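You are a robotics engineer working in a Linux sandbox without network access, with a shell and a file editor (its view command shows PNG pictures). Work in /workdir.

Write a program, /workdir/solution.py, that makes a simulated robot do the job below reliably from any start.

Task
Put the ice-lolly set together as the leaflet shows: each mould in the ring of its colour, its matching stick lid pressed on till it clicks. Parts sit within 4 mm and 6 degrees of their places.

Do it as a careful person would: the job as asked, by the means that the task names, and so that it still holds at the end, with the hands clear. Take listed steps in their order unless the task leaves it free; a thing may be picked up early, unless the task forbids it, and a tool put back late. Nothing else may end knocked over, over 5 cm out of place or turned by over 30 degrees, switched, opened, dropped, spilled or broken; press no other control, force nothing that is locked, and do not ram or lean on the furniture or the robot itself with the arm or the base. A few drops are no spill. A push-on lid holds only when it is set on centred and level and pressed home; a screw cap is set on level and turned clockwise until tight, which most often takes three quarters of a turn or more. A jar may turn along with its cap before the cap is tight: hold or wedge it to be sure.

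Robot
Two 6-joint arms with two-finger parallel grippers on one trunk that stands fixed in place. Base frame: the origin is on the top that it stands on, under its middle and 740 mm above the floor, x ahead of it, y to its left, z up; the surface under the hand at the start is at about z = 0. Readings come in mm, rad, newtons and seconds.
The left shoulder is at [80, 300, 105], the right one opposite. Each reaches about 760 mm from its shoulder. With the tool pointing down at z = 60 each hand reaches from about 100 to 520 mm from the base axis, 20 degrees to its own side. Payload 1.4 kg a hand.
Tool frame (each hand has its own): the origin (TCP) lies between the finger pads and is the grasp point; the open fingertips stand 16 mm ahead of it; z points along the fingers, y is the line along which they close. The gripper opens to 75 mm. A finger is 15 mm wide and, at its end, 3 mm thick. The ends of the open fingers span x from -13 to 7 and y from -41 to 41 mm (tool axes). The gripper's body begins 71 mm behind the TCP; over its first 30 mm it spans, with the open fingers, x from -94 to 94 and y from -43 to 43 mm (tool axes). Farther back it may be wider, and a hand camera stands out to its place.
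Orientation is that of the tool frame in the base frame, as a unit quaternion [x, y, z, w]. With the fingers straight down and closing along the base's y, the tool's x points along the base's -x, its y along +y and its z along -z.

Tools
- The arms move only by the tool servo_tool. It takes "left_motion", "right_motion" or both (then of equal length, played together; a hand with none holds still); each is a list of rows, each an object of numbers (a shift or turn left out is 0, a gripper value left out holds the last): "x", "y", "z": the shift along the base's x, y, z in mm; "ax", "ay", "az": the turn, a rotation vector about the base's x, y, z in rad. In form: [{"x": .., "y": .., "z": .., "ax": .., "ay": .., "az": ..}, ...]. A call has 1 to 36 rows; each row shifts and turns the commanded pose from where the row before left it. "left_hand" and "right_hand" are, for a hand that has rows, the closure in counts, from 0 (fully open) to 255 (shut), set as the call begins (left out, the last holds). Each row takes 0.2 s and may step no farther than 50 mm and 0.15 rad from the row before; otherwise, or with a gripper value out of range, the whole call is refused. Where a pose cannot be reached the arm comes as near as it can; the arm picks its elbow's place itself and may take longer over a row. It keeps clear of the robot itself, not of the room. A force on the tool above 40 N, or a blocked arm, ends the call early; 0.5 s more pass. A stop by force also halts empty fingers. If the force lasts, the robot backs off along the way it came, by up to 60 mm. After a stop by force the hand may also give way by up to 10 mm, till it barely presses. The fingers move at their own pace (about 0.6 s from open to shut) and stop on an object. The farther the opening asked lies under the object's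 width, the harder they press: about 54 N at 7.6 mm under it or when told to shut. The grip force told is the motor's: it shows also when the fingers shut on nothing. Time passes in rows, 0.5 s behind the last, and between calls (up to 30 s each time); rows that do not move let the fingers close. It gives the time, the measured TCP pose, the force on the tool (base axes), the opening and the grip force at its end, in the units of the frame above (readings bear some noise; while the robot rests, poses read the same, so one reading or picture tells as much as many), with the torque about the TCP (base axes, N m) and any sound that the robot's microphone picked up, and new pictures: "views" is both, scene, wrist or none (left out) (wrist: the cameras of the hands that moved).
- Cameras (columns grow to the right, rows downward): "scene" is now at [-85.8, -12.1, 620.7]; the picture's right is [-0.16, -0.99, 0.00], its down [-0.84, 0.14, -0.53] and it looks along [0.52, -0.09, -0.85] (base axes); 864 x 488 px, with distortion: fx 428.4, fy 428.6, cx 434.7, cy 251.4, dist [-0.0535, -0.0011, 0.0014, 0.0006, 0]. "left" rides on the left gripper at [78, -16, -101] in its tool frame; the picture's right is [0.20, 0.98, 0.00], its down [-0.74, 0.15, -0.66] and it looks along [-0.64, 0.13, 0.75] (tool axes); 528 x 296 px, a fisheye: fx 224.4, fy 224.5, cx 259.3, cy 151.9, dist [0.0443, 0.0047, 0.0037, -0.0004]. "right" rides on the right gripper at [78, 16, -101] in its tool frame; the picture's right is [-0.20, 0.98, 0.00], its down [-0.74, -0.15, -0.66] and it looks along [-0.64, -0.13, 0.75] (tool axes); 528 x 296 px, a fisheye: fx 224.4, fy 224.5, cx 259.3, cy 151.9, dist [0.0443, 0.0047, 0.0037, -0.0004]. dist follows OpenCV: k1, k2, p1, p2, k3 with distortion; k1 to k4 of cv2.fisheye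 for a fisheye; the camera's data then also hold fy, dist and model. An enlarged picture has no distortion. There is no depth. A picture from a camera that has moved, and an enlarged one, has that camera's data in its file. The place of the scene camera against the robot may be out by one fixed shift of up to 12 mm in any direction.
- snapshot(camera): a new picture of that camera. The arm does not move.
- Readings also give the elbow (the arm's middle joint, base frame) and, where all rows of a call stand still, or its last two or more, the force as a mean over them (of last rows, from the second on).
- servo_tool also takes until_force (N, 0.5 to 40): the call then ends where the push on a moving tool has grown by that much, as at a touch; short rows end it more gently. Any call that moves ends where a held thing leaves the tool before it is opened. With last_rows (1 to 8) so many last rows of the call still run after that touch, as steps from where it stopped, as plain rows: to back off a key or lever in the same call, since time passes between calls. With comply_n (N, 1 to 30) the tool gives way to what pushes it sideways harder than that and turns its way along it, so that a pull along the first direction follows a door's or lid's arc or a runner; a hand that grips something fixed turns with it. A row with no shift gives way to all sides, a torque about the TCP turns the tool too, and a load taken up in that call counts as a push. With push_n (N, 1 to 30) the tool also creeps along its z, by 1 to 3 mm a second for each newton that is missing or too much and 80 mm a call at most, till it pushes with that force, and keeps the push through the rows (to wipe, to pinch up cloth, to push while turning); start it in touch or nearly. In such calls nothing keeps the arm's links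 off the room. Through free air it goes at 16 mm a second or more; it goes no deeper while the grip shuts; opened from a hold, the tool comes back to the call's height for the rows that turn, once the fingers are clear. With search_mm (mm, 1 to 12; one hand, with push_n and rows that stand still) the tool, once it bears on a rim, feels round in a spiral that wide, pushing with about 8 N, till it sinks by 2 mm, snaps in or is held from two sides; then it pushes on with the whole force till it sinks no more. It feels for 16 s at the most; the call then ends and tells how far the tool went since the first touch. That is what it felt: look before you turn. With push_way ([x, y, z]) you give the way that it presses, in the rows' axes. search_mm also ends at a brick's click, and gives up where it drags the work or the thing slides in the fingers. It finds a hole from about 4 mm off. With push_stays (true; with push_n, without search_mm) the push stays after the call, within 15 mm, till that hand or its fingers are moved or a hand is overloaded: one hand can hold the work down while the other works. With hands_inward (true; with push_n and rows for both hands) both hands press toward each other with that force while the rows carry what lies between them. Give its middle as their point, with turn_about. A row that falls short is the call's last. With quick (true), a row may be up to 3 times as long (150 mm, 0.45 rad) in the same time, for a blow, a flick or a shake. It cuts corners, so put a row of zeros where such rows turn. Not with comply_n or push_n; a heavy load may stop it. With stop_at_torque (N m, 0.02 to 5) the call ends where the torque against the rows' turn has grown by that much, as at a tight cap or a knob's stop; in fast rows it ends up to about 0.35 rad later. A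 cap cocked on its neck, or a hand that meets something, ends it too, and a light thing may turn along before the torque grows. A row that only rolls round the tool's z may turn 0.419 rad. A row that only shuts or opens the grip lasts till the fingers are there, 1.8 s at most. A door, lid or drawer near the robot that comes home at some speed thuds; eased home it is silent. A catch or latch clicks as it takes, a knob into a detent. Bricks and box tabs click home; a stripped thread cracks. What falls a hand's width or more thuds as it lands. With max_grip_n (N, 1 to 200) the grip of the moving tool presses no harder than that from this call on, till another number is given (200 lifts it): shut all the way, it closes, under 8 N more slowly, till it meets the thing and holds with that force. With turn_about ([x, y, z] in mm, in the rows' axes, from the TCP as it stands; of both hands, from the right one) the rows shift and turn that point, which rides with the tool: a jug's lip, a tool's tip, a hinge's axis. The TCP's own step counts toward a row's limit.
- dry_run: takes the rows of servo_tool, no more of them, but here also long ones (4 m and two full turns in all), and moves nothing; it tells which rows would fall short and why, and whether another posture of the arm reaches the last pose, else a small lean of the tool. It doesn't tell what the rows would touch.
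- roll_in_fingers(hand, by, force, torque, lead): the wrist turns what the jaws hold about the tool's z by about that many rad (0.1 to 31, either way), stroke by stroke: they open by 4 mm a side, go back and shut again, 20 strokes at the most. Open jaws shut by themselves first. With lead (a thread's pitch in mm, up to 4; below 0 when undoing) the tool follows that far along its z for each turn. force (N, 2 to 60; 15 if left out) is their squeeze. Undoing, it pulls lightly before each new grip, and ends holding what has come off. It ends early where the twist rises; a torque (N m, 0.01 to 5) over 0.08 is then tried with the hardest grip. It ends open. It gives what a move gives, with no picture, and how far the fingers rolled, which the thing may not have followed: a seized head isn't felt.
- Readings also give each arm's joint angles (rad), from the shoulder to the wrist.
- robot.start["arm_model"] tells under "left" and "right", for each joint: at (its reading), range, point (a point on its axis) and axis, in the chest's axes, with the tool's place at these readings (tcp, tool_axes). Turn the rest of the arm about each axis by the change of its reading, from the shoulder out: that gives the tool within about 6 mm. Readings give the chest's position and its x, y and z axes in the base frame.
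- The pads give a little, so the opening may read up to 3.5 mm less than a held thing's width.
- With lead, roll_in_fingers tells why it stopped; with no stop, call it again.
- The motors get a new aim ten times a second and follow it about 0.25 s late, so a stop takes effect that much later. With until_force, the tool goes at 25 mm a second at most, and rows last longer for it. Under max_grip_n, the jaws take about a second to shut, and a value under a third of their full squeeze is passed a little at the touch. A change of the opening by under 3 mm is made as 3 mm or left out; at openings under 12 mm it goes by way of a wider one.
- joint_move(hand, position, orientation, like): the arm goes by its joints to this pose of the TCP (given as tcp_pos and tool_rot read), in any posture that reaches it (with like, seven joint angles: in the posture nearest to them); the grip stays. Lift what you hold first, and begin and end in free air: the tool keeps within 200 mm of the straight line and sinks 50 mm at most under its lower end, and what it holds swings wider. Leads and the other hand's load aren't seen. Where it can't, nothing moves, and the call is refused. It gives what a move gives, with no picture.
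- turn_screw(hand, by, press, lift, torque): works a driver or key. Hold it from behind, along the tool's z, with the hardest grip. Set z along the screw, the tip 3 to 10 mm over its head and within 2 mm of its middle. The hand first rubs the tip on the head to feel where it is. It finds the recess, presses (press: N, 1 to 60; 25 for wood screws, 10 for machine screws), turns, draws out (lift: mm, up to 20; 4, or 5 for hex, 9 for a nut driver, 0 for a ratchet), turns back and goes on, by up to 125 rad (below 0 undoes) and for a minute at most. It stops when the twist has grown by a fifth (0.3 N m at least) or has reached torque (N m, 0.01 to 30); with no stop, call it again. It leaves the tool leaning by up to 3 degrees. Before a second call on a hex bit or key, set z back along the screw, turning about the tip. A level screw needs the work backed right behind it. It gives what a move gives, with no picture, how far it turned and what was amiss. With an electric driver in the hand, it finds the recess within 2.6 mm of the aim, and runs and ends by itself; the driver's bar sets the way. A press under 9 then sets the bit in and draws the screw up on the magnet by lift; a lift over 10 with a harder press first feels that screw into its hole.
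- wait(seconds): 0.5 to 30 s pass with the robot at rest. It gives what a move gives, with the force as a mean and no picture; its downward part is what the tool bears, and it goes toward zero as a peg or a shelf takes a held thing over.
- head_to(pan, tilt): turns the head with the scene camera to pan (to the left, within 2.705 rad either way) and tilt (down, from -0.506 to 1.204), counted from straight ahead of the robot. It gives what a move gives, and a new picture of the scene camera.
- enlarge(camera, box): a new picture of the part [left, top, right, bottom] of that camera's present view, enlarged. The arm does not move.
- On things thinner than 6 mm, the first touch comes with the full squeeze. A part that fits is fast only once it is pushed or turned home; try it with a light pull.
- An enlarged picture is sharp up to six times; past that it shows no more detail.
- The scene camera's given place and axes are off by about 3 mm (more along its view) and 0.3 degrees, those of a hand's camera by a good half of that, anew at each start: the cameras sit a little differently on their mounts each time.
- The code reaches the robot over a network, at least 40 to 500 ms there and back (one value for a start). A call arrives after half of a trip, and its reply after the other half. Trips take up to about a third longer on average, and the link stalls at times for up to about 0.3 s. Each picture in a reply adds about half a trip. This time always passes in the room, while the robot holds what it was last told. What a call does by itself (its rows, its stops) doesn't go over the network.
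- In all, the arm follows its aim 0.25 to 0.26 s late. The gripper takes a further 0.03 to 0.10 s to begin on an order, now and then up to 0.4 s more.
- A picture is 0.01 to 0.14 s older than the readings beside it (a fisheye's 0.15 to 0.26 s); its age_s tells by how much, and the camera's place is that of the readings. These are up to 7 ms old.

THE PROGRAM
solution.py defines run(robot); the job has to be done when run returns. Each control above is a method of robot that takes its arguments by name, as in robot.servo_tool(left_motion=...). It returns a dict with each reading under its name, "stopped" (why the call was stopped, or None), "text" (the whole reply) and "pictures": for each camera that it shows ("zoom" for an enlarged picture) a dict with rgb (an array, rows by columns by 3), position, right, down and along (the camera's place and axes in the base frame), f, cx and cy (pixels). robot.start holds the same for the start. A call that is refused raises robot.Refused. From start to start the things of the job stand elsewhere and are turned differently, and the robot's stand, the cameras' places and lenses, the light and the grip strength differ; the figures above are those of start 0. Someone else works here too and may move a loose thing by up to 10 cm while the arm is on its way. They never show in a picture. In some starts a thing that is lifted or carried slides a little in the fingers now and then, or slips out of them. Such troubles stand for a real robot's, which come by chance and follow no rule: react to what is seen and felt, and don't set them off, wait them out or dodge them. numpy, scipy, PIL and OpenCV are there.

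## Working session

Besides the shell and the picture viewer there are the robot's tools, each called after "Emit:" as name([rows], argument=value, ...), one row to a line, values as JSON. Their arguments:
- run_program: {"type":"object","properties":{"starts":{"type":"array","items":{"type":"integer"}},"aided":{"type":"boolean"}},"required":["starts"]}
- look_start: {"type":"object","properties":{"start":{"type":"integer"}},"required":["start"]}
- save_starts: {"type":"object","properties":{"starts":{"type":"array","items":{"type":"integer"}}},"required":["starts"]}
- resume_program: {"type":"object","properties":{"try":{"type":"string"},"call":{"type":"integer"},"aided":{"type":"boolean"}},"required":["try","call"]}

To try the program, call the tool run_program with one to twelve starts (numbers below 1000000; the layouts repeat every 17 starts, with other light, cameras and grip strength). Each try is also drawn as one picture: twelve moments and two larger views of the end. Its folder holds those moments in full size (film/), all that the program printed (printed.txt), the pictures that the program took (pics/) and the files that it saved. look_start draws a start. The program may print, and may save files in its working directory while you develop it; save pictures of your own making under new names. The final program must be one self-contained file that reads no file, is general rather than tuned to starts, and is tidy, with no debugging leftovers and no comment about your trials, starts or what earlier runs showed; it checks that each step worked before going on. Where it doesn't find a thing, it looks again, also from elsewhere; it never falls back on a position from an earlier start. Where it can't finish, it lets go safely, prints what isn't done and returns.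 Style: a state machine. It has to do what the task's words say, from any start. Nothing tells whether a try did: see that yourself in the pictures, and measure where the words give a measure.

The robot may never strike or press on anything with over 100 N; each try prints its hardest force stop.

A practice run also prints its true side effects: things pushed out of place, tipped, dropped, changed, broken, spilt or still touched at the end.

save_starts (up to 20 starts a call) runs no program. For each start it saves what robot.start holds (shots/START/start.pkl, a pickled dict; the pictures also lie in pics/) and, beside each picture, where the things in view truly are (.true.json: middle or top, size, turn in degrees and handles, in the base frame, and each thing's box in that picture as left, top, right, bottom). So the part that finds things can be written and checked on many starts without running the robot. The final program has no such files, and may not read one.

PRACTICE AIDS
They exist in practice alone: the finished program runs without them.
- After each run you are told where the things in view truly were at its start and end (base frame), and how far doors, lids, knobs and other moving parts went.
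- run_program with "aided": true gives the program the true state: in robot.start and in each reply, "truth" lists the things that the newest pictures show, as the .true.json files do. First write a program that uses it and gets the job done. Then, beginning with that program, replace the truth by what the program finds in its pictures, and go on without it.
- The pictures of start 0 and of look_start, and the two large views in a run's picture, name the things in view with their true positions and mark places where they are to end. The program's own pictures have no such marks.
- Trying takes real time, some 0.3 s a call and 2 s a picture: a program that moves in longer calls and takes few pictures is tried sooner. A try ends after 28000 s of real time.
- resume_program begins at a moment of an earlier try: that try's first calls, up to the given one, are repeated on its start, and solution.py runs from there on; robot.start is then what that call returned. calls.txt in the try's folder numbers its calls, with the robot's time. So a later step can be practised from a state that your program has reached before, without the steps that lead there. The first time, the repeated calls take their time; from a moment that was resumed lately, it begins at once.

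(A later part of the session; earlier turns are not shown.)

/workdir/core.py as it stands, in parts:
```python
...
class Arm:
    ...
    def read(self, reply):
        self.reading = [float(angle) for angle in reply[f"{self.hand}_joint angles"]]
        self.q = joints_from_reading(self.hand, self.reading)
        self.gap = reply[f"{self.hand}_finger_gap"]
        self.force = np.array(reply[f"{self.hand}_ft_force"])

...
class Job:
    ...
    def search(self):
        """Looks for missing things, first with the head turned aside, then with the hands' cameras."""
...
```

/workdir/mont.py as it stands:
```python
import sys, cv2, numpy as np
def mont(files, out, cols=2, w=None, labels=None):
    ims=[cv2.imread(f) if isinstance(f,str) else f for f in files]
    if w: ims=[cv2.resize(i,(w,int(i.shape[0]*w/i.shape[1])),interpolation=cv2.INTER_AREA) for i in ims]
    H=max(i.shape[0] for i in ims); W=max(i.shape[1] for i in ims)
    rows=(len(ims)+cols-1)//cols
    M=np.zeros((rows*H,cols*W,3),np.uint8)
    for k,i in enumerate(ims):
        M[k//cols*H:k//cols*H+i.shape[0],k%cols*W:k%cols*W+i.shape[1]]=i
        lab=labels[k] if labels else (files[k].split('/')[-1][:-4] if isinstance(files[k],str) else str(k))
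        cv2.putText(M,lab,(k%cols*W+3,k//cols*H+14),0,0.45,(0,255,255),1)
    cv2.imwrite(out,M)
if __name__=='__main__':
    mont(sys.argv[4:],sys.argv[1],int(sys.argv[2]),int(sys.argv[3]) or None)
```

```bash
cd /workdir && sed -n 590,705p runs/041_start112/log.txt | cut -c1-200; python3 mont.py v/pl.png 3 500 runs/041_start112/fit124.jpg runs/041_start112/fit125.jpg runs/041_start112/fit139.jpg runs/041_start112/fit140.jpg runs/041_start112/fit164.jpg runs/041_start112/fit165.jpg
```

```text
> reach purple lid call 391
   #392 t830.1 r set_fingers 4 {'right_hand': 153} off [ 4.6  0.3 -1.6] 0.6d F [0.4, 0.6, -0.2] gap 30.0
   #393 t838.0 r sweep 36  off [ 3.6 -4.  -2. ] 1.2d F [-0.7, 0.2, -1.2] gap 30.0
   #394 t839.3 r sweep 3  off [ 3.  -3.9 -1.7] 1.4d F [0.5, 0.2, 0.6] gap 30.0
   #395 t840.3 r settle 2  off [ 1.  -0.5 -0.9] 0.2d F [0.9, 0.5, -0.2] gap 30.0
  fit120 learn right doubt 7 miss -1.0 marks +2 q [-0.2 -0.1  2.5  1.2 -0.4  0.7] err [-0.4  0.3  0.2  4.4 -0.2 -2. ] [19.8  3.2 -4.8]
   #drift [-0.4  0.2 -0.4]
  fit121 reach[0] purple lid at [ 139.  -172.3   24.2] t112.7 moved [1.  1.2 1.8] 0.8d n=136 share=0.76 | vs truth [0.8 1.8 3.2] t112
> approach purple lid call 397
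   #398 t844.8 r approach 15 {'until_force': 12} off [-1.   1.   0.7] 1.3d F [-1.1, -0.2, -0.2] gap 30.0
   #399 t845.8 r settle 2  off [-0.8  0.9  1.4] 0.7d F [-0.6, 0.6, -0.2] gap 30.0
   #400 t846.9 r settle 2  off [-0.   1.3  1. ] 0.3d F [-0.4, -0.7, 0.3] gap 30.0
   #401 t848.0 r settle 2  off [0.3 0.5 0.6] 0.5d F [-1.1, 0.4, 0.9] gap 30.0
> grasp purple lid call 401
   #402 t849.7 r set_fingers 4 {'right_hand': 255} off [0.4 0.4 0.6] 0.4d F [0.0, 0.6, -0.3] gap 14.7
   #403 t851.9 r grasp 8  off [ 2.2  0.8 -1. ] 1.1d F [-0.7, -0.9, -0.3] gap 14.7
   #drift [-0.5 -0.  -0.8]
  fit122 measure_hold[0] purple lid at [ 141.7 -172.1   51. ] t112.1 moved [ 0.7 -0.5 -1.7] 0.2d n=101 share=0.64 | vs truth [1.5 2.  2. ] t111
> carry purple lid call 404
   #405 t860.2 r sweep 36  off [ 1.1 -1.5 -1.1] 1.1d F [-0.1, -0.1, 0.7] gap 14.7
   #drift [0.7 0.8 0.6]
  fit123 measure_hold[0] purple lid at [ 335.7 -140.8  161.8] t0.8 moved [-0.1  0.4  0.1] 0.4d n=103 share=0.64 | vs truth [ 1.6  1.1 -1.2] t1
> seat_lid purple lid call 406
   #407 t862.1 r bring 4  off [ 2.8 -1.5  0.3] 0.8d F [0.1, 0.9, -0.7] gap 14.7
   #408 t863.2 r settle 2  off [ 0.3 -1.  -2.1] 0.6d F [0.8, 0.2, 1.0] gap 14.7
   #409 t864.2 r settle 2  off [ 1.1 -0.3  0.7] 0.4d F [-0.1, 1.3, -0.8] gap 14.7
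   #410 t865.4 r settle 2  off [0.  0.  0.6] 0.2d F [0.3, 0.7, -0.2] gap 14.7
   #drift [-0.2  0.6  0.1]
  fit124 measure_hold[0] purple lid at [ 334.3 -140.6  157.1] t0.4 moved [-0.8 -0.4 -0.6] 0.3d n=101 share=0.62 | vs truth [ 1.2  0.4 -0.9] t0
  fit125 seat_lid purple mould at [ 337.2 -133.5   94.5] t0.1 moved [ 2.   6.8 -2.5] 0.1d n=77 share=0.59 | vs truth [ 1.1  6.5 -3. ] t0
   #412 t868.9 r bring 12  off [-1.8  1.9  1. ] 0.8d F [-0.6, -0.4, -0.7] gap 14.7
   #413 t869.9 r settle 2  off [-1.3 -0.  -1.1] 0.7d F [0.1, -1.4, 0.2] gap 14.7
   #414 t871.0 r settle 2  off [0.9 0.5 2.2] 0.7d F [-0.9, 0.7, -0.8] gap 14.7
   #415 t872.0 r settle 2  off [0.3 0.5 0.2] 0.3d F [1.2, -0.5, 0.1] gap 14.7
   #416 t874.0 r bring 7 {'until_force': 14} off [-0.4  2.8  6.3] 2.3d F [-0.2, 0.1, 4.0] gap 14.7
!! seat_lid Trouble('the purple lid did not go down into its place')
PRINT seat_lid: the purple lid did not go down into its place
> recover purple lid call 416
   #417 t877.9 r recover 16  off [ 1.  -1.4 -1. ] 0.8d F [-1.4, 0.4, -1.1] gap 14.7
> check  call 417
   #418 t883.2 r sweep 23  off [ 4.5 -1.4 -3.7] 0.9d F [0.3, 0.1, -0.2] gap 14.7
> choose  call 419
> audit purple lid call 419
  fit126 judge plate at [381.6 -75.8  55.8] t0.1 moved [ 0.2  0.1 -0.2] 0.1d n=645 share=0.78 | vs truth [ 0.6  0.2 -0.2] t0
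  fit127 judge purple mould at [ 336.7 -140.2   97.5] t1.5 moved [ 1.6 -0.8  0.5] 1.5d n=114 share=0.63 | vs truth [-0.4 -0.   0.1] t0
  fit128 judge plate at [381.5 -75.8  56. ] t0.1 moved [-0.2  0.  -0. ] 0.1d n=718 share=0.79 | vs truth [ 0.5  0.2 -0. ] t0
  fit129 judge blue mould at [336.9 -76.3  97.2] t1.3 moved [ 1.4 -0.9  0.2] 1.3d n=121 share=0.81 | vs truth [-0.1 -0.2 -0.3] t0
  fit130 judge plate at [381.5 -75.8  56. ] t0.1 moved [ 0. -0. -0.] 0.1d n=681 share=0.80 | vs truth [ 0.5  0.2 -0. ] t0
  fit131 judge green mould at [336.7 -11.6  96.8] t0.6 moved [ 0.6 -0.2 -0.2] 0.6d n=125 share=0.78 | vs truth [ 0.2  0.5 -0.7] t0
  fit132 judge plate at [381.5 -75.7  56.1] t0.1 moved [-0.   0.   0.1] 0.1d n=469 share=0.79 | vs truth [0.5 0.3 0.1] t0
  fit133 judge yellow mould at [ 427.7 -139.5   97.4] t0.4 moved [0.8 0.6 0.4] 0.4d n=137 share=0.91 | vs truth [ 1.   0.4 -0.1] t0
  fit134 judge plate at [381.5 -75.7  56.1] t0.1 moved [0.  0.  0.1] 0.1d n=514 share=0.79 | vs truth [0.5 0.3 0.1] t0
  fit135 judge orange mould at [428.  -76.3  97.7] t0.4 moved [ 0.4 -0.2  0.7] 0.4d n=138 share=0.94 | vs truth [ 1.2 -0.3  0.2] t0
  fit136 judge plate at [381.6 -75.7  56. ] t0.1 moved [ 0.  0. -0.] 0.1d n=554 share=0.81 | vs truth [ 0.6  0.3 -0. ] t0
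  fit137 judge red mould at [429.  -13.   97.9] t0.3 moved [ 0.9 -1.   0.9] 0.3d n=145 share=0.96 | vs truth [ 0.2 -0.1  0.4] t0
> check  call 425
> choose  call 426
> carry purple lid call 426
   #427 t891.6 r sweep 24  off [ 3.5 -2.4  0.7] 0.9d F [0.4, 0.4, 0.4] gap 14.7
   #drift [0.8 0.7 0.5]
  fit138 measure_hold[0] purple lid at [ 339.9 -141.8  163.8] t0.6 moved [1.1 0.  0.3] 0.0d n=101 share=0.62 | vs truth [ 0.9  1.2 -1.2] t1
> seat_lid purple lid call 428
   #429 t894.5 r bring 9  off [ 1.9 -3.  -2. ] 1.1d F [0.6, 0.1, 0.4] gap 14.7
   #430 t895.5 r settle 2  off [ 0.3 -0.4 -1.7] 0.6d F [-0.4, 0.5, -1.1] gap 14.7
   #431 t896.6 r settle 2  off [ 0.3 -0.1 -0.4] 0.3d F [1.2, -0.7, -1.0] gap 14.7
   #drift [0.3 1.1 0.9]
  fit139 measure_hold[0] purple lid at [ 335.  -137.9  129.6] t0.3 moved [-0.3  1.7  1.1] 0.6d n=142 share=0.56 | vs truth [1.1 3.2 0.6] t0
  fit140 seat_lid purple mould at [ 337.6 -133.7   96.7] t0.2 moved [ 2.6  5.7 -0.3] 0.2d n=128 share=0.66 | vs truth [ 1.5  6.4 -0.8] t0
   #433 t899.1 r bring 7  off [-0.4  1.3  1.5] 1.1d F [-0.9, -0.2, -0.7] gap 14.7
   #434 t900.1 r settle 2  off [-0.9  0.5  0.7] 0.8d F [0.1, -0.5, 0.3] gap 14.7
   #435 t901.1 r settle 2  off [0.1 0.6 1.9] 0.5d F [-0.8, 1.1, 0.1] gap 14.7
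   #436 t902.2 r settle 2  off [0.4 0.4 0.5] 0.3d F [-0.6, 0.1, 0.4] gap 14.7
   #437 t904.2 r bring 7 {'until_force': 14} off [-1.3  2.9  5.2] 2.1d F [0.2, -0.7, 3.3] gap 14.7
!! seat_lid Trouble('the purple lid did not go down into its place')
PRINT seat_lid: the purple lid did not go down into its place
> recover purple lid call 437
   #438 t908.2 r recover 16  off [-0.2 -0.5 -2.8] 0.8d F [0.9, -1.0, -0.3] gap 14.7
> check  call 438
   #439 t913.7 r sweep 24  off [ 4.9 -0.4 -4.5] 1.6d F [-0.7, -0.4, -0.5] gap 14.7
> choose  call 440
> audit purple lid call 440
  fit141 judge plate at [381.9 -75.8  55.8] t0.1 moved [ 0.3 -0.  -0.2] 0.2d n=646 share=0.78 | vs truth [-0.1  0.2 -0.2] t0
  fit142 judge purple mould at [ 337.1 -140.3   97.4] t1.6 moved [ 1.6 -0.8  0.4] 1.6d n=111 share=0.62 | vs truth [-0.   0.  -0.1] t0
  fit143 judge plate at [381.7 -75.8  56. ] t0.1 moved [-0.1 -0.  -0. ] 0.1d n=724 share=0.81 | vs truth [-0.3  0.2 -0. ] t0
  fit144 judge blue mould at [337.  -76.4  97.1] t1.1 moved [ 1.2 -0.9  0.1] 1.1d n=124 share=0.83 | vs truth [ 0.1  0.7 -0.4] t0
  fit145 judge plate at [381.8 -75.8  55.9] t0.1 moved [ 0.  -0.  -0.1] 0.1d n=679 share=0.80 | vs truth [-0.2  0.2 -0.1] t0
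  fit146 judge green mould at [336.5 -11.6  96.9] t0.4 moved [ 0.4 -0.1 -0.1] 0.4d n=123 share=0.79 | vs truth [ 0.2  0.4 -0.6] t0
  fit147 judge plate at [381.7 -75.7  56.1] t0.1 moved [-0.   0.   0.1] 0.1d n=474 share=0.80 | vs truth [-0.3  0.3  0.1] t0
  fit148 judge yellow mould at [ 427.9 -139.5   97.2] t0.4 moved [0.5 0.5 0.2] 0.4d n=135 share=0.90 | vs truth [ 1.2  0.4 -0.3] t0
  fit149 judge plate at [381.8 -75.7  56.1] t0.1 moved [0.  0.  0.1] 0.1d n=516 share=0.80 | vs truth [-0.2  0.3  0.1] t0
  fit150 judge orange mould at [428.1 -76.3  97.5] t0.4 moved [ 0.3 -0.3  0.5] 0.4d n=140 share=0.97 | vs truth [ 1.4 -0.4  0. ] t0
  fit151 judge plate at [381.8 -75.7  56. ] t0.1 moved [0. 0. 0.] 0.1d n=531 share=0.80 | vs truth [-0.2  0.3  0. ] t0
  fit152 judge red mould at [429.  -13.   97.9] t0.3 moved [ 0.8 -1.   0.9] 0.3d n=143 share=0.95 | vs truth [ 0.2 -0.1  0.4] t0
> check  call 446
> choose  call 447
> carry purple lid call 447
   #448 t921.9 r sweep 24  off [ 4.8 -3.1  0.2] 1.4d F [-0.9, 0.6, -0.2] gap 14.7
   #drift [0.6 1.1 1. ]
  fit153 measure_hold[0] purple lid at [ 340.  -144.1  162.3] t1.2 moved [-0.4 -1.4 -0.5] 0.6d n=104 share=0.63 | vs truth [ 1.   0.7 -0.7] t1
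> seat_lid purple lid call 449
   #450 t923.8 r bring 4  off [ 1.7 -2.2 -2.3] 0.7d F [-0.3, -0.3, -0.5] gap 14.7
   #451 t924.8 r settle 2  off [ 1.1 -0.8 -0.6] 0.5d F [-0.7, -0.1, -1.6] gap 14.7
   #452 t925.9 r settle 2  off [ 1.9 -0.6  1.6] 0.2d F [-1.1, 0.9, -0.1] gap 14.7
   #453 t926.9 r settle 2  off [-1.2  0.8 -0.8] 0.2d F [1.1, -1.2, 0.2] gap 14.7
   #drift [0.2 0.8 0.6]
  fit154 measure_hold[0] purple lid at [ 334.2 -139.   155.8] t0.1 moved [ 0.  -0.3 -0.4] 0.1d n=104 share=0.65 | vs truth [ 1.2  2.  -1.2] t1
  fit155 seat_lid purple mould at [ 337.7 -133.    95.4] t0.0 moved [ 2.2  6.5 -1.6] 0.0d n=84 share=0.57 | vs truth [ 1.7  7.  -2.1] t0
   #455 t930.4 r bring 12  off [-2.7  1.2 -0.5] 0.8d F [-0.7, 0.0, -0.7] gap 14.7
   #456 t931.5 r settle 2  off [-0.7  1.2  1.2] 0.5d F [-0.3, -0.1, -1.4] gap 14.7
   #457 t932.5 r settle 2  off [-0.   0.4  1.2] 0.3d F [-0.4, -0.2, -0.2] gap 14.7
   #458 t934.6 r bring 7 {'until_force': 14} off [-1.8  2.7  5.8] 2.3d F [0.2, 0.6, 2.7] gap 14.7
!! seat_lid Trouble('the purple lid did not go down into its place')
PRINT seat_lid: the purple lid did not go down into its place
> recover purple lid call 458
   #459 t938.4 r recover 16  off [ 0.6 -0.6 -0.8] 0.3d F [1.0, 0.3, 0.9] gap 14.7
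> unload purple lid call 459
```

View /workdir/v/pl.png

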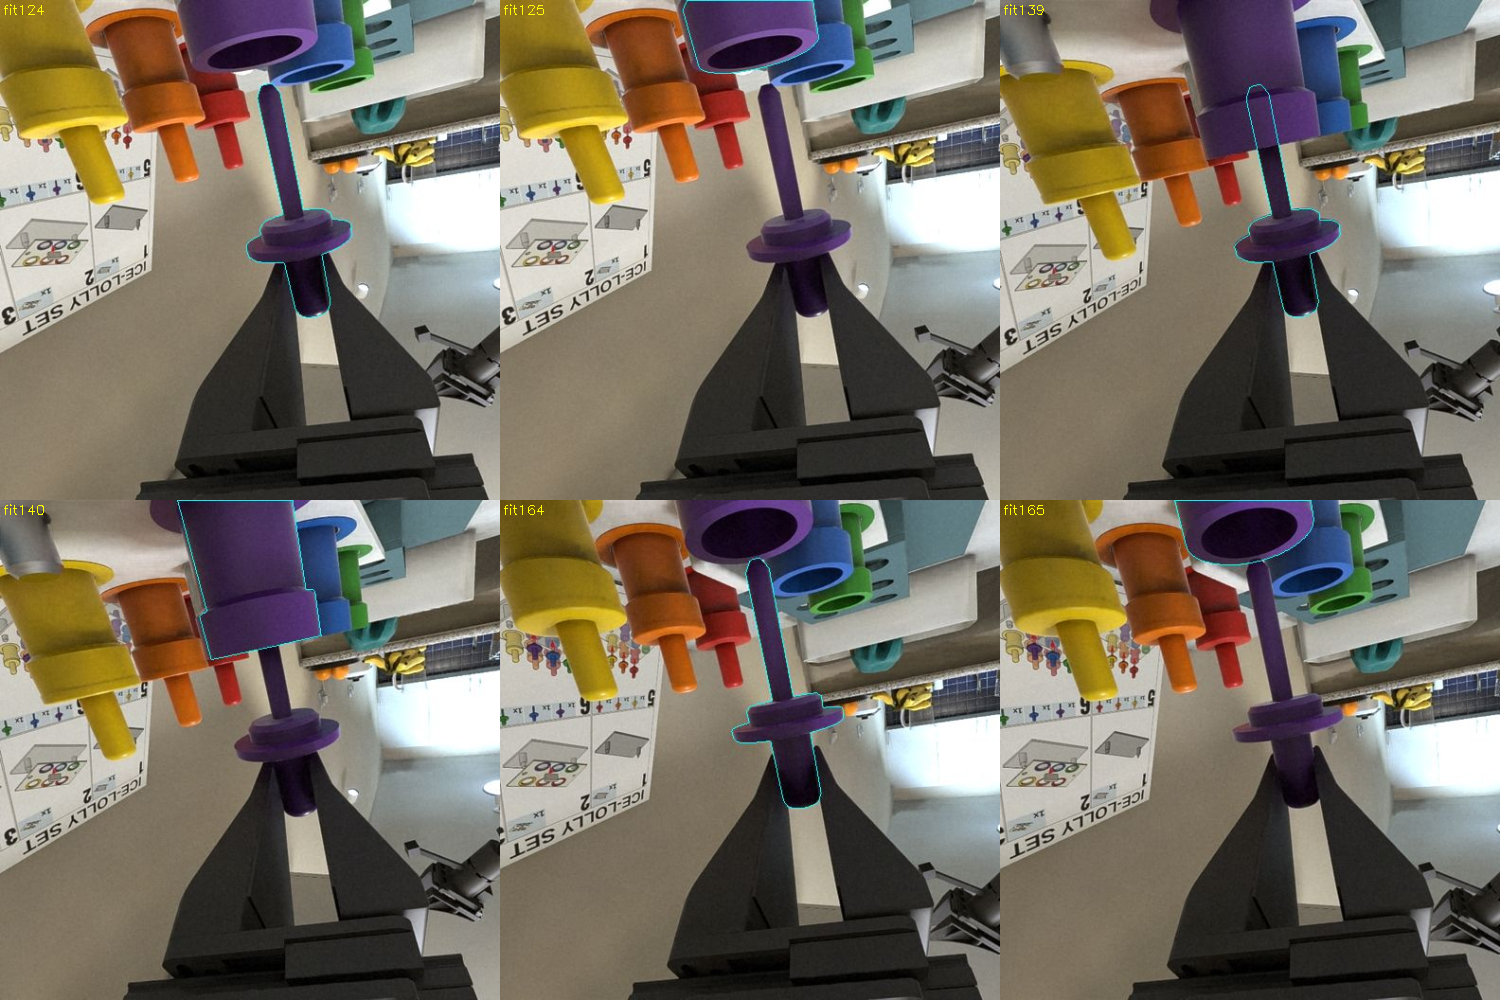

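```bash
cd /workdir && cat > t_lid.py <<'E'
import re,glob,sys,numpy as np
np.set_printoptions(precision=1,suppress=True,linewidth=200)
for d in sorted(sum([glob.glob(f'runs/{r}_start*/log.txt') for r in sys.argv[1:]],[])):
    L=open(d).read().split('\n'); plan=''
    for i,l in enumerate(L):
        if 'PLAN' in l: plan=re.search(r'(left|right) w\d+ lean -?\d+',l).group(0); z=re.search(r' z (\[.*?\])',l).group(1)
        if re.search(r'fit\d+ seat_lid',l) and 'vs truth' in l:
            g=lambda s: np.array(re.search(r'vs truth \[(.*?)\]',s).group(1).split(),float)
            j=i-1
            while 'measure_hold' not in L[j]: j-=1
            e=g(l)-g(L[j]); bad=any('!!' in x for x in L[i:i+14] )
            if np.hypot(*e[:2])>2.6 or bad: print(d[5:17],l.split()[0],l.split()[2],plan,z,'rel',e,'mould',g(l),re.search(r'n=\d+ share=\S+',l).group(0),'BAD' if bad else '')
E
python3 t_lid.py 039 041 038 036; sed -n 1,140p src/p3_vision.py
```

```text
036_start30/ fit122 orange right w16 lean 60 [-0.06, 0.29, -0.96] rel [-1.3 -3.4 -0.1] mould [3.  0.5 0.7] n=95 share=0.94 
036_start31/ fit112 orange right w16 lean 38 [-0.39, -0.42, -0.82] rel [-5.  -1.4  1.1] mould [ 2.3 -0.  -0.3] n=95 share=0.66 
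036_start31/ fit142 blue left w16 lean 83 [-0.08, -0.5, -0.86] rel [ 1.3 -4.5 -1.1] mould [ 2.  -4.6  3.3] n=82 share=0.62 BAD
036_start31/ fit145 blue left w16 lean 83 [-0.08, -0.5, -0.86] rel [ 1.5 -4.2 -0.2] mould [ 2.  -5.   3.5] n=131 share=0.66 BAD
036_start31/ fit148 blue left w16 lean 83 [-0.08, -0.5, -0.86] rel [ 1.1 -3.8 -0.7] mould [ 1.7 -3.6  2.6] n=94 share=0.66 
036_start35/ fit110 red right w16 lean 38 [0.53, -0.31, -0.79] rel [2.9 3.  1.1] mould [4.  4.6 0.9] n=90 share=0.69 
036_start35/ fit125 purple right w16 lean 75 [-0.42, -0.38, -0.82] rel [-0.4  4.  -0.3] mould [ 0.9  3.  -3.3] n=59 share=0.57 
036_start36/ fit88 orange right w16 lean 82 [-0.1, 0.49, -0.86] rel [-1.6  1.  -2.1] mould [ 0.7  2.6 -3.3] n=36 share=0.16 BAD
036_start37/ fit87 orange right w16 lean 30 [0.5, -0.08, -0.86] rel [-10.7  -5.1   8.2] mould [0.7 0.5 1.1] n=94 share=0.80 BAD
036_start39/ fit105 orange right w16 lean 75 [0.24, -0.09, -0.97] rel [-1.3 -0.4 -0.9] mould [ 0.6 -0.2 -2.2] n=93 share=0.99 BAD
036_start39/ fit110 orange right w16 lean 75 [0.24, -0.09, -0.97] rel [-8.3  9.7  1.2] mould [-7.   9.1 -1.7] n=11 share=0.06 BAD
036_start39/ fit119 orange left w16 lean 60 [-0.14, -0.04, -0.99] rel [ 2.8 -4.1 -4.1] mould [ 6.1 -2.7  2.1] n=33 share=0.31 BAD
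036_start39/ fit122 orange left w16 lean 60 [-0.14, -0.04, -0.99] rel [-0.4 -0.3 -5. ] mould [ 1.4 -1.3  3. ] n=71 share=0.29 BAD
036_start39/ fit125 orange left w16 lean 60 [-0.14, -0.04, -0.99] rel [ 0.  -1.7 -0.5] mould [ 2.7 -0.8  7.8] n=117 share=0.73 BAD
036_start39/ fit134 orange left w16 lean 68 [-0.12, 0.21, -0.97] rel [ 0.9 -1.5 -1.1] mould [ 4.8 -0.2  6.5] n=54 share=0.40 BAD
036_start39/ fit137 orange left w16 lean 68 [-0.12, 0.21, -0.97] rel [-2.8 -0.6 -7.1] mould [ 0.2 -0.6  0.9] n=8 share=0.10 BAD
036_start39/ fit140 orange left w16 lean 68 [-0.12, 0.21, -0.97] rel [-0.5 -0.3  0.2] mould [ 2.3 -0.9  7.6] n=116 share=0.89 BAD
036_start40/ fit125 purple right w16 lean 75 [0.59, -0.14, -0.8] rel [ 0.4  5.3 -1.4] mould [ 1.9  4.2 -0.9] n=86 share=0.75 BAD
036_start40/ fit156 green right w16 lean 30 [0.5, 0.01, -0.87] rel [-5.7 -6.5  4.8] mould [2.2 0.2 0.2] n=83 share=0.61 
036_start40/ fit160 green right w16 lean 30 [0.5, 0.01, -0.87] rel [-6.  -9.9  1.4] mould [-3.5 -6.4  2.8] n=49 share=0.29 BAD
038_start41/ fit132 purple right w16 lean 75 [-0.41, -0.36, -0.84] rel [ 0.5  4.3 -1.3] mould [ 4.8  2.  -1. ] n=84 share=0.56 
038_start41/ fit147 blue left w16 lean 45 [-0.42, -0.12, -0.9] rel [-0.5 -0.8 -0.4] mould [ 3.2 -2.3  0.8] n=94 share=0.46 BAD
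038_start41/ fit164 blue left w16 lean 45 [-0.42, -0.12, -0.9] rel [-0.4  0.7 -0.4] mould [ 2.4 -1.6  0.8] n=105 share=0.52 BAD
038_start41/ fit181 blue left w16 lean 45 [-0.42, -0.12, -0.9] rel [ 0.2  0.  -0.9] mould [ 3.3 -1.7  0.1] n=96 share=0.47 BAD
038_start43/ fit86 yellow right w16 lean 67 [0.66, 0.22, -0.72] rel [-1.9 -2.1 -1.2] mould [ 1.3 -2.2 -1.6] n=116 share=0.87 
038_start43/ fit125 purple right w16 lean 75 [0.16, 0.59, -0.79] rel [-5.5 -2.4 -0.8] mould [-3.1 -4.3 -1.7] n=56 share=0.41 BAD
038_start43/ fit140 purple right w16 lean 75 [0.16, 0.59, -0.79] rel [-0.5  3.3 -1.8] mould [ 2.9  4.1 -1.8] n=104 share=0.53 
038_start44/ fit133 purple right w16 lean 82 [-0.01, 0.5, -0.86] rel [-6.  -4.3  0. ] mould [-4.1 -5.2 -0.8] n=43 share=0.52 BAD
038_start44/ fit148 purple right w16 lean 82 [-0.01, 0.5, -0.86] rel [0.2 3.3 0.2] mould [ 1.5  2.6 -1.1] n=117 share=0.65 
038_start46/ fit153 red right w16 lean 68 [0.59, 0.39, -0.71] rel [-0.3  0.4 -0.7] mould [ 1.7  1.3 -1.1] n=118 share=0.89 BAD
038_start48/ fit157 blue left w16 lean 83 [-0.08, -0.5, -0.86] rel [ 1.7 -5.  -1.3] mould [ 2.7 -5.1  1.9] n=101 share=0.67 BAD
038_start48/ fit172 blue left w16 lean 83 [-0.08, -0.5, -0.86] rel [ 0.9 -3.   0. ] mould [ 3.1 -4.4  2.9] n=130 share=0.64 
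038_start51/ fit92 yellow right w16 lean 82 [0.22, -0.24, -0.95] rel [-3.8  0.3 -0.4] mould [-1.2  1.9  1.7] n=76 share=0.63 
038_start56/ fit98 orange right w16 lean 75 [0.24, -0.1, -0.97] rel [ 0.   0.2 -0.9] mould [ 0.1  0.6 -2.4] n=101 share=0.88 BAD
038_start56/ fit119 orange right w16 lean 75 [0.24, -0.1, -0.97] rel [ 0.2  0.6 -2. ] mould [ 1.4  1.2 -1.6] n=137 share=0.76 BAD
041_start112 fit125 purple right w16 lean 75 [-0.35, 0.5, -0.79] rel [-0.1  6.1 -2.1] mould [ 1.1  6.5 -3. ] n=77 share=0.59 BAD
041_start112 fit140 purple right w16 lean 75 [-0.35, 0.5, -0.79] rel [ 0.4  3.2 -1.4] mould [ 1.5  6.4 -0.8] n=128 share=0.66 BAD
041_start112 fit155 purple right w16 lean 75 [-0.35, 0.5, -0.79] rel [ 0.5  5.  -0.9] mould [ 1.7  7.  -2.1] n=84 share=0.57 BAD
041_start115 fit111 orange right w16 lean 53 [-0.33, 0.17, -0.93] rel [ 2.8  1.4 -1.4] mould [ 4.6 -0.2 -0.7] n=116 share=0.98 BAD
041_start116 fit209 blue left w16 lean 83 [-0.13, -0.49, -0.86] rel [ 1.7 -3.6 -1.1] mould [ 3.3 -3.7  1.4] n=96 share=0.62 
041_start120 fit119 purple right w16 lean 83 [-0.48, -0.15, -0.87] rel [-4.4 -2.9 -0.9] mould [-2.7 -2.8 -2.9] n=73 share=0.41 BAD
041_start120 fit134 purple right w16 lean 83 [-0.48, -0.15, -0.87] rel [0.5 4.8 0. ] mould [ 2.3  5.5 -1.3] n=129 share=0.67 BAD
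041_start120 fit149 purple right w16 lean 83 [-0.48, -0.15, -0.87] rel [-3.7 -2.2 -0.6] mould [-2.7 -2.1 -2.4] n=66 share=0.36 BAD


# ---------------------------------------------------------------------------
# Pictures
# ---------------------------------------------------------------------------

# Lowest and highest hue after white balance, and the least saturation at each. Pale orange is redder than wood.
HUES = {"red": ((-14, 11), (0.45, 0.45)), "orange": ((14, 21, 25, 34), (0.36, 0.36, 0.58, 0.58)),
        "yellow": ((37, 64), (0.48, 0.48)), "green": ((85, 142), (0.36, 0.36)), "blue": ((207, 234), (0.42, 0.42)),
        "purple": ((250, 300), (0.36, 0.36)), "teal": ((150, 206), (0.13, 0.13))}

# Shading makes a coloured edge look this many pixels too far in.
EDGE_SHADE = 0.25


def white_of(rgb):
    """The colour of the table top, which is the brightest large thing in view."""
    image = cv2.blur(rgb, (5, 5)).reshape(-1, 3).astype(float)
    grey = image.mean(1)
    low, high = np.percentile(grey, [85, 98])
    return np.median(image[(grey >= low) & (grey <= high)], axis=0)


def camera_pose(picture):
    T = np.eye(4)
    u, _, vt = np.linalg.svd(np.stack([picture["right"], picture["down"], picture["along"]], 1))
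    T[:3, :3], T[:3, 3] = u @ vt, picture["position"]
    return T


class View:
    """A white-balanced picture with its camera's lens and pose."""

    def __init__(self, picture, white, T):
        self.T = T
        self.image = picture["rgb"].astype(np.float32) / np.float32(white)
        self.size = np.array(self.image.shape[1::-1])
        self.focal = np.array([picture["f"], picture.get("fy", picture["f"])], float)
        self.centre = np.array([picture["cx"], picture["cy"]], float) - 0.5
        self.model = picture.get("model")
        self.dist = np.asarray(picture.get("dist", ()), float)
        self.hsv = cv2.cvtColor(cv2.GaussianBlur(self.image, (0, 0), 0.9), cv2.COLOR_RGB2HSV)
        self.masks, self.edges = {}, {}

    def stretched(self, frame, factor):
        """The same picture as one of a world that is stretched along a frame's y axis."""
        view = copy(self)
        view.T = frame @ np.diag((1, factor, 1, 1)) @ inv(frame) @ self.T
        return view

    def project(self, points):
        x, y, z = np.moveaxis(apply(np.linalg.inv(self.T), points), -1, 0)
        k = self.dist
        if self.model == "fisheye":
            r = np.hypot(x, y) + 1e-9
            t = np.minimum(np.arctan2(r, z), 1.7)
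            scale = t * (1 + k[0] * t ** 2 + k[1] * t ** 4 + k[2] * t ** 6 + k[3] * t ** 8) / r
            x, y = x * scale, y * scale
        else:
            x, y = x / np.maximum(z, 1.0), y / np.maximum(z, 1.0)
            if self.model:
                r = np.minimum(x * x + y * y, 3.0)
                scale = 1 + k[0] * r + k[1] * r ** 2 + k[4] * r ** 3
                x, y = (x * scale + 2 * k[2] * x * y + k[3] * (r + 2 * x * x),
                        y * scale + k[2] * (r + 2 * y * y) + 2 * k[3] * x * y)
        return np.stack([x, y], -1) * self.focal + self.centre

    def rays(self, pixels):
        xy = (np.asarray(pixels, float).reshape(-1, 2) - self.centre) / self.focal
        k = self.dist
        if self.model == "fisheye":
            seen = t = norm(xy) + 1e-9
            for _ in range(8):
                t = seen / (1 + k[0] * t ** 2 + k[1] * t ** 4 + k[2] * t ** 6 + k[3] * t ** 8)
            local = np.c_[xy * (np.sin(t) / seen)[:, None], np.cos(t)]
        else:
            if self.model:
                xy = cv2.undistortPoints(xy[:, None], np.eye(3), k)[:, 0]
            local = np.c_[xy, np.ones(len(xy))]
        return unit(local @ self.T[:3, :3].T)

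    def on_level(self, pixels, z):
        """Where the pixels' rays meet the level plane at height z."""
        d = self.rays(pixels)
        return self.T[:3, 3] + d * ((z - self.T[2, 3]) / np.minimum(d[:, 2], -0.02))[:, None]

    def shows(self, pixels, border=3):
        inside = np.all((pixels >= border) & (pixels <= self.size - 1 - border), axis=-1)
        if self.model == "fisheye":
            inside &= norm(pixels - self.centre) < 250
        return inside

    def sample(self, image, pixels):
        """The image's values at any array of pixels. OpenCV takes them in rows of a limited length."""
        shape = np.shape(pixels)[:-1]
        count = int(np.prod(shape))
        rows = np.resize(np.float32(pixels), (1 + count // 256, 256, 2))
        values = cv2.remap(image, rows, None, cv2.INTER_LINEAR, borderMode=cv2.BORDER_REPLICATE)
        return values.reshape((-1,) + image.shape[2:])[:count].reshape(shape + image.shape[2:])

    def mask(self, colour):
        if colour not in self.masks:
            h, s, v = np.moveaxis(self.hsv, -1, 0)
            found = (s > np.interp((h + 20) % 360 - 20, *HUES[colour], np.inf, np.inf)) & (s * v > 0.03)
            found = cv2.medianBlur(found.astype(np.uint8), 3)
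            self.masks[colour] = cv2.morphologyEx(found, cv2.MORPH_CLOSE, np.ones((3, 3), np.uint8))
        return self.masks[colour]

    def silhouette(self, members):
        """A mask of the members' silhouette, cut to its bounds, and the pixel of its first corner."""
        hulls = [np.clip(self.project(corners), -3e3, 6e3)
                 for _, shape, T in members for corners in shape.corners(T, 24)]
        pixels = np.vstack(hulls)
        low, high = np.clip([pixels.min(0) - 1, pixels.max(0) + 2], 0, self.size).astype(int)
        image = np.zeros(np.maximum(high - low, 1)[::-1], np.uint8)
        for hull in hulls if np.all(high > low) else ():
            cv2.fillConvexPoly(image, cv2.convexHull(np.round((hull - low) * 8).astype(np.int32)), 1, shift=3)
        return image, low

    def covered(self, members, grow=0):
        """A mask of the whole picture that marks the members and some pixels round them."""
        image = np.zeros(self.image.shape[:2], np.uint8)
        if members:
            patch, low = self.silhouette(members)
            rows, columns = np.nonzero(patch)
            image[rows + low[1], columns + low[0]] = 1
        return cv2.dilate(image, np.ones((2 * grow + 1,) * 2, np.uint8))

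    def outline(self, colour):
        """Rays along the edges of a colour."""
        if colour not in self.edges:
            self.edges[colour] = self.edge(colour)
        return self.grazing(*self.edges[colour])

    def edge(self, colour):
        """Points along the edges of a colour, placed to a fraction of a pixel, their normals, and which border a hole.

        A glossy part pales toward its rim, so the edge is the sharpest step at or a little outside the mask.
        """
        contours, nesting = cv2.findContours(self.mask(colour), cv2.RETR_CCOMP, cv2.CHAIN_APPROX_NONE)
```

```bash
cd /workdir && sed -n 140,280p src/p3_vision.py
```

```text
        contours, nesting = cv2.findContours(self.mask(colour), cv2.RETR_CCOMP, cv2.CHAIN_APPROX_NONE)
        rows = [np.zeros((0, 6))]
        for k, contour in enumerate(contours):
            c, hole = contour[:, 0].astype(float), nesting[0, k, 3] >= 0
            if len(c) >= (60 if hole else 14):
                along = sum(np.roll(c, -n, 0) - np.roll(c, n, 0) for n in range(1, 5 + len(c) // 150))
                reach = 4 + (colour != "teal") * min(0.04 * np.sqrt(cv2.contourArea(contour)), 12)
                rows.append(np.c_[c, unit(np.c_[-along[:, 1], along[:, 0]]), np.tile((reach, hole), (len(c), 1))])
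        rows = np.vstack(rows)
        rows = rows[self.shows(rows[:, :2])][::8 if colour == "teal" else 2]
        points, normals, reach, inner = rows[:, :2], rows[:, 2:4], rows[:, 4], rows[:, 5] > 0
        if len(rows) == 0:
            return points, normals, inner
        steps = np.arange(-3.5, reach.max() + 0.01, 0.25)
        offsets = np.minimum(steps, reach[:, None])[..., None] * normals[:, None]
        strip = self.sample(self.image, points[:, None] + offsets)
        chroma = strip - 0.7 * strip.mean(-1, keepdims=True)
        level = np.einsum("nkc,nc->nk", chroma, unit(chroma[:, 2:7].mean(1) - chroma[:, -7:-2].mean(1)))
        fall = level[:, :-4] - level[:, 4:]
        near_peak = np.abs(steps[2:-2] - steps[2:-2][fall.argmax(1)][:, None]) <= 1.5
        weight = near_peak * np.maximum(fall - 0.5 * fall.max(1, keepdims=True), 0) + 1e-9
        return points + (weight @ steps[2:-2] / weight.sum(1) + EDGE_SHADE)[:, None] * normals, normals, inner

    def grazing(self, points, normals, inner=False):
        rays = outward = np.zeros((0, 3))
        if len(points):
            rays = self.rays(points)
            outward = self.rays(points + normals) - rays
        origins = np.tile(self.T[:3, 3], (len(rays), 1))
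        return Outline(origins, rays, unit(outward), norm(outward), np.resize(inner, len(rays)))


class Outline:
    """Rays that graze a thing: origin, direction, outward normal, the angle of one pixel, and if it borders a hole."""

    def __init__(self, *columns):
        self.origin, self.ray, self.outward, self.pixel, self.inner = self.columns = columns

    def __len__(self):
        return len(self.ray)

    def __getitem__(self, index):
        return Outline(*(column[index] for column in self.columns))


# ---------------------------------------------------------------------------
# Fitting shapes to outlines
# ---------------------------------------------------------------------------

def body_gaps(body, T, outlines):
    """ray_gap for a rigid group of (colour, shape, pose) members, with each ray's noise and agreement."""
    out = []
    for colour, outline in outlines.items():
        members = [shape.ray_gap(T @ local, outline) for c, shape, local in body if c == colour and len(outline)]
        if members:
            gap, normal, point = (np.array(x) for x in zip(*members))
            pick = gap.argmin(0), np.arange(len(outline))
            gap, normal, point = gap[pick], normal[pick], point[pick]
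            noise = np.hypot(0.35 * outline.pixel * norm(point - outline.origin), 0.08)
            out.append((gap, normal, point, noise, np.sum(normal * outline.outward, 1)))
    if not out:
        return np.zeros(0), np.zeros((0, 3)), np.zeros((0, 3)), np.zeros(0), np.zeros(0)
    return [np.concatenate(x) for x in zip(*out)]


class Fit:
    """A fitted pose, with the rays that agree with it and its uncertainty (shift, turn)."""

    def __init__(self, T, gap, noise, good, information):
        self.T, self.gap, self.noise, self.good, self.information = T, gap, noise, good, information
        self.count = int(good.sum())
        self.share = self.count / max(len(good), 1)

    def doubt(self):
        return np.sqrt(np.diag(np.linalg.inv(self.information)))


def fit_body(body, T, outlines, slack, scales=(12, 8, 5, 3, 2, 1.2, 0.7, 0.4, 0.3, 0.3)):
    """Moves a body until its silhouette meets the outlines.

    slack is how far it may be expected to move: three shifts of its origin and three turns.
    """
    prior, stiffness = T, np.diag(1 / np.square(slack))
    for scale in scales:
        gap, normal, point, noise, agreement = body_gaps(body, T, outlines)
        width = np.maximum(scale, 2.5 * noise)
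        weight = (agreement > (0.3 if scale > 4 else 0.8)) / (1 + (gap / width) ** 2) ** 2
        weight = weight / np.maximum(2.5 * noise, 0.3 * scale) ** 2
        J = np.c_[normal, np.cross(point - T[:3, 3], normal)]
        information = J.T @ (weight[:, None] * J) + stiffness
        strayed = step_between(prior, T)
        step = np.linalg.solve(information, J.T @ (weight * gap) - stiffness @ strayed)
        T = stepped(T, step * min(1.0, 0.35 / (norm(step[3:]) + 1e-9)))
    gap, _, _, noise, agreement = body_gaps(body, T, outlines)
    return Fit(T, gap, noise, (np.abs(gap) < np.maximum(3 * noise, 0.5)) & (agreement > 0.8), information)


def outlines_near(members, view, reach, rivals=(), floor=-np.inf):
    """The outlines above floor that pass within reach (mm) of members of their colour and are not a rival's."""
    outlines = {}
    for colour in {colour for colour, _, _ in members if colour in HUES}:
        outline = view.outline(colour)
        if len(outline):
            gap, _, point, _, agreement = body_gaps(members, HERE, {colour: outline})
            near = (gap < reach) & (point[:, 2] > floor) & (~outline.inner | (gap > -6) & (agreement > 0.7))
            for c, shape, T in rivals:
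                if c == colour:
                    near &= np.abs(shape.ray_gap(T, outline)[0]) > np.minimum(np.abs(gap), 2.5)
            outlines[colour] = outline[np.flatnonzero(near)[::max(1, near.sum() // 150)]]
    return outlines


def members_of(things, *without):
    return [member for thing in things if thing not in without for member in thing.placed()]


def fit_thing(thing, view, slack, reach=15.0, among=(), floor=-np.inf, pivot=0.0):
    """Fits a thing near its present pose. Its slack counts from the point at height pivot on its axis."""
    scales = [scale for scale in (20, 12, 8, 5, 3, 2, 1.2, 0.7, 0.4, 0.3, 0.3) if scale < reach]
    outlines = outlines_near(thing.placed(), view, reach, members_of(among, thing), floor)
    fit = fit_body(thing.placed(pose(-pivot * EZ)), thing.T @ pose(pivot * EZ), outlines, slack, scales)
    fit.T = fit.T @ pose(-pivot * EZ)
    return fit


def stitch(tiles):
    """Joins enlarged pictures of one camera pose into one large pinhole picture."""
    f = float(np.median([tile["f"] for tile in tiles]))
    corners = np.array([(np.array(corner) - (t["cx"], t["cy"])) * f / t["f"]
                        for t in tiles for corner in ((0, 0), t["rgb"].shape[1::-1])])
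    centre = -corners.min(0)
    size = tuple(int(n) for n in corners.max(0) + centre)
    rgb = np.zeros(size[::-1] + (3,), np.uint8)
    for tile in tiles:
        scale = f / tile["f"]
        offset = centre - 0.5 - scale * (np.array([tile["cx"], tile["cy"]]) - 0.5)
        M = np.array([[scale, 0, offset[0]], [0, scale, offset[1]]])
        cv2.warpAffine(tile["rgb"], M, size, rgb, cv2.INTER_LINEAR, cv2.BORDER_TRANSPARENT)
    return dict(tiles[0], rgb=rgb, f=f, cx=centre[0], cy=centre[1])
```

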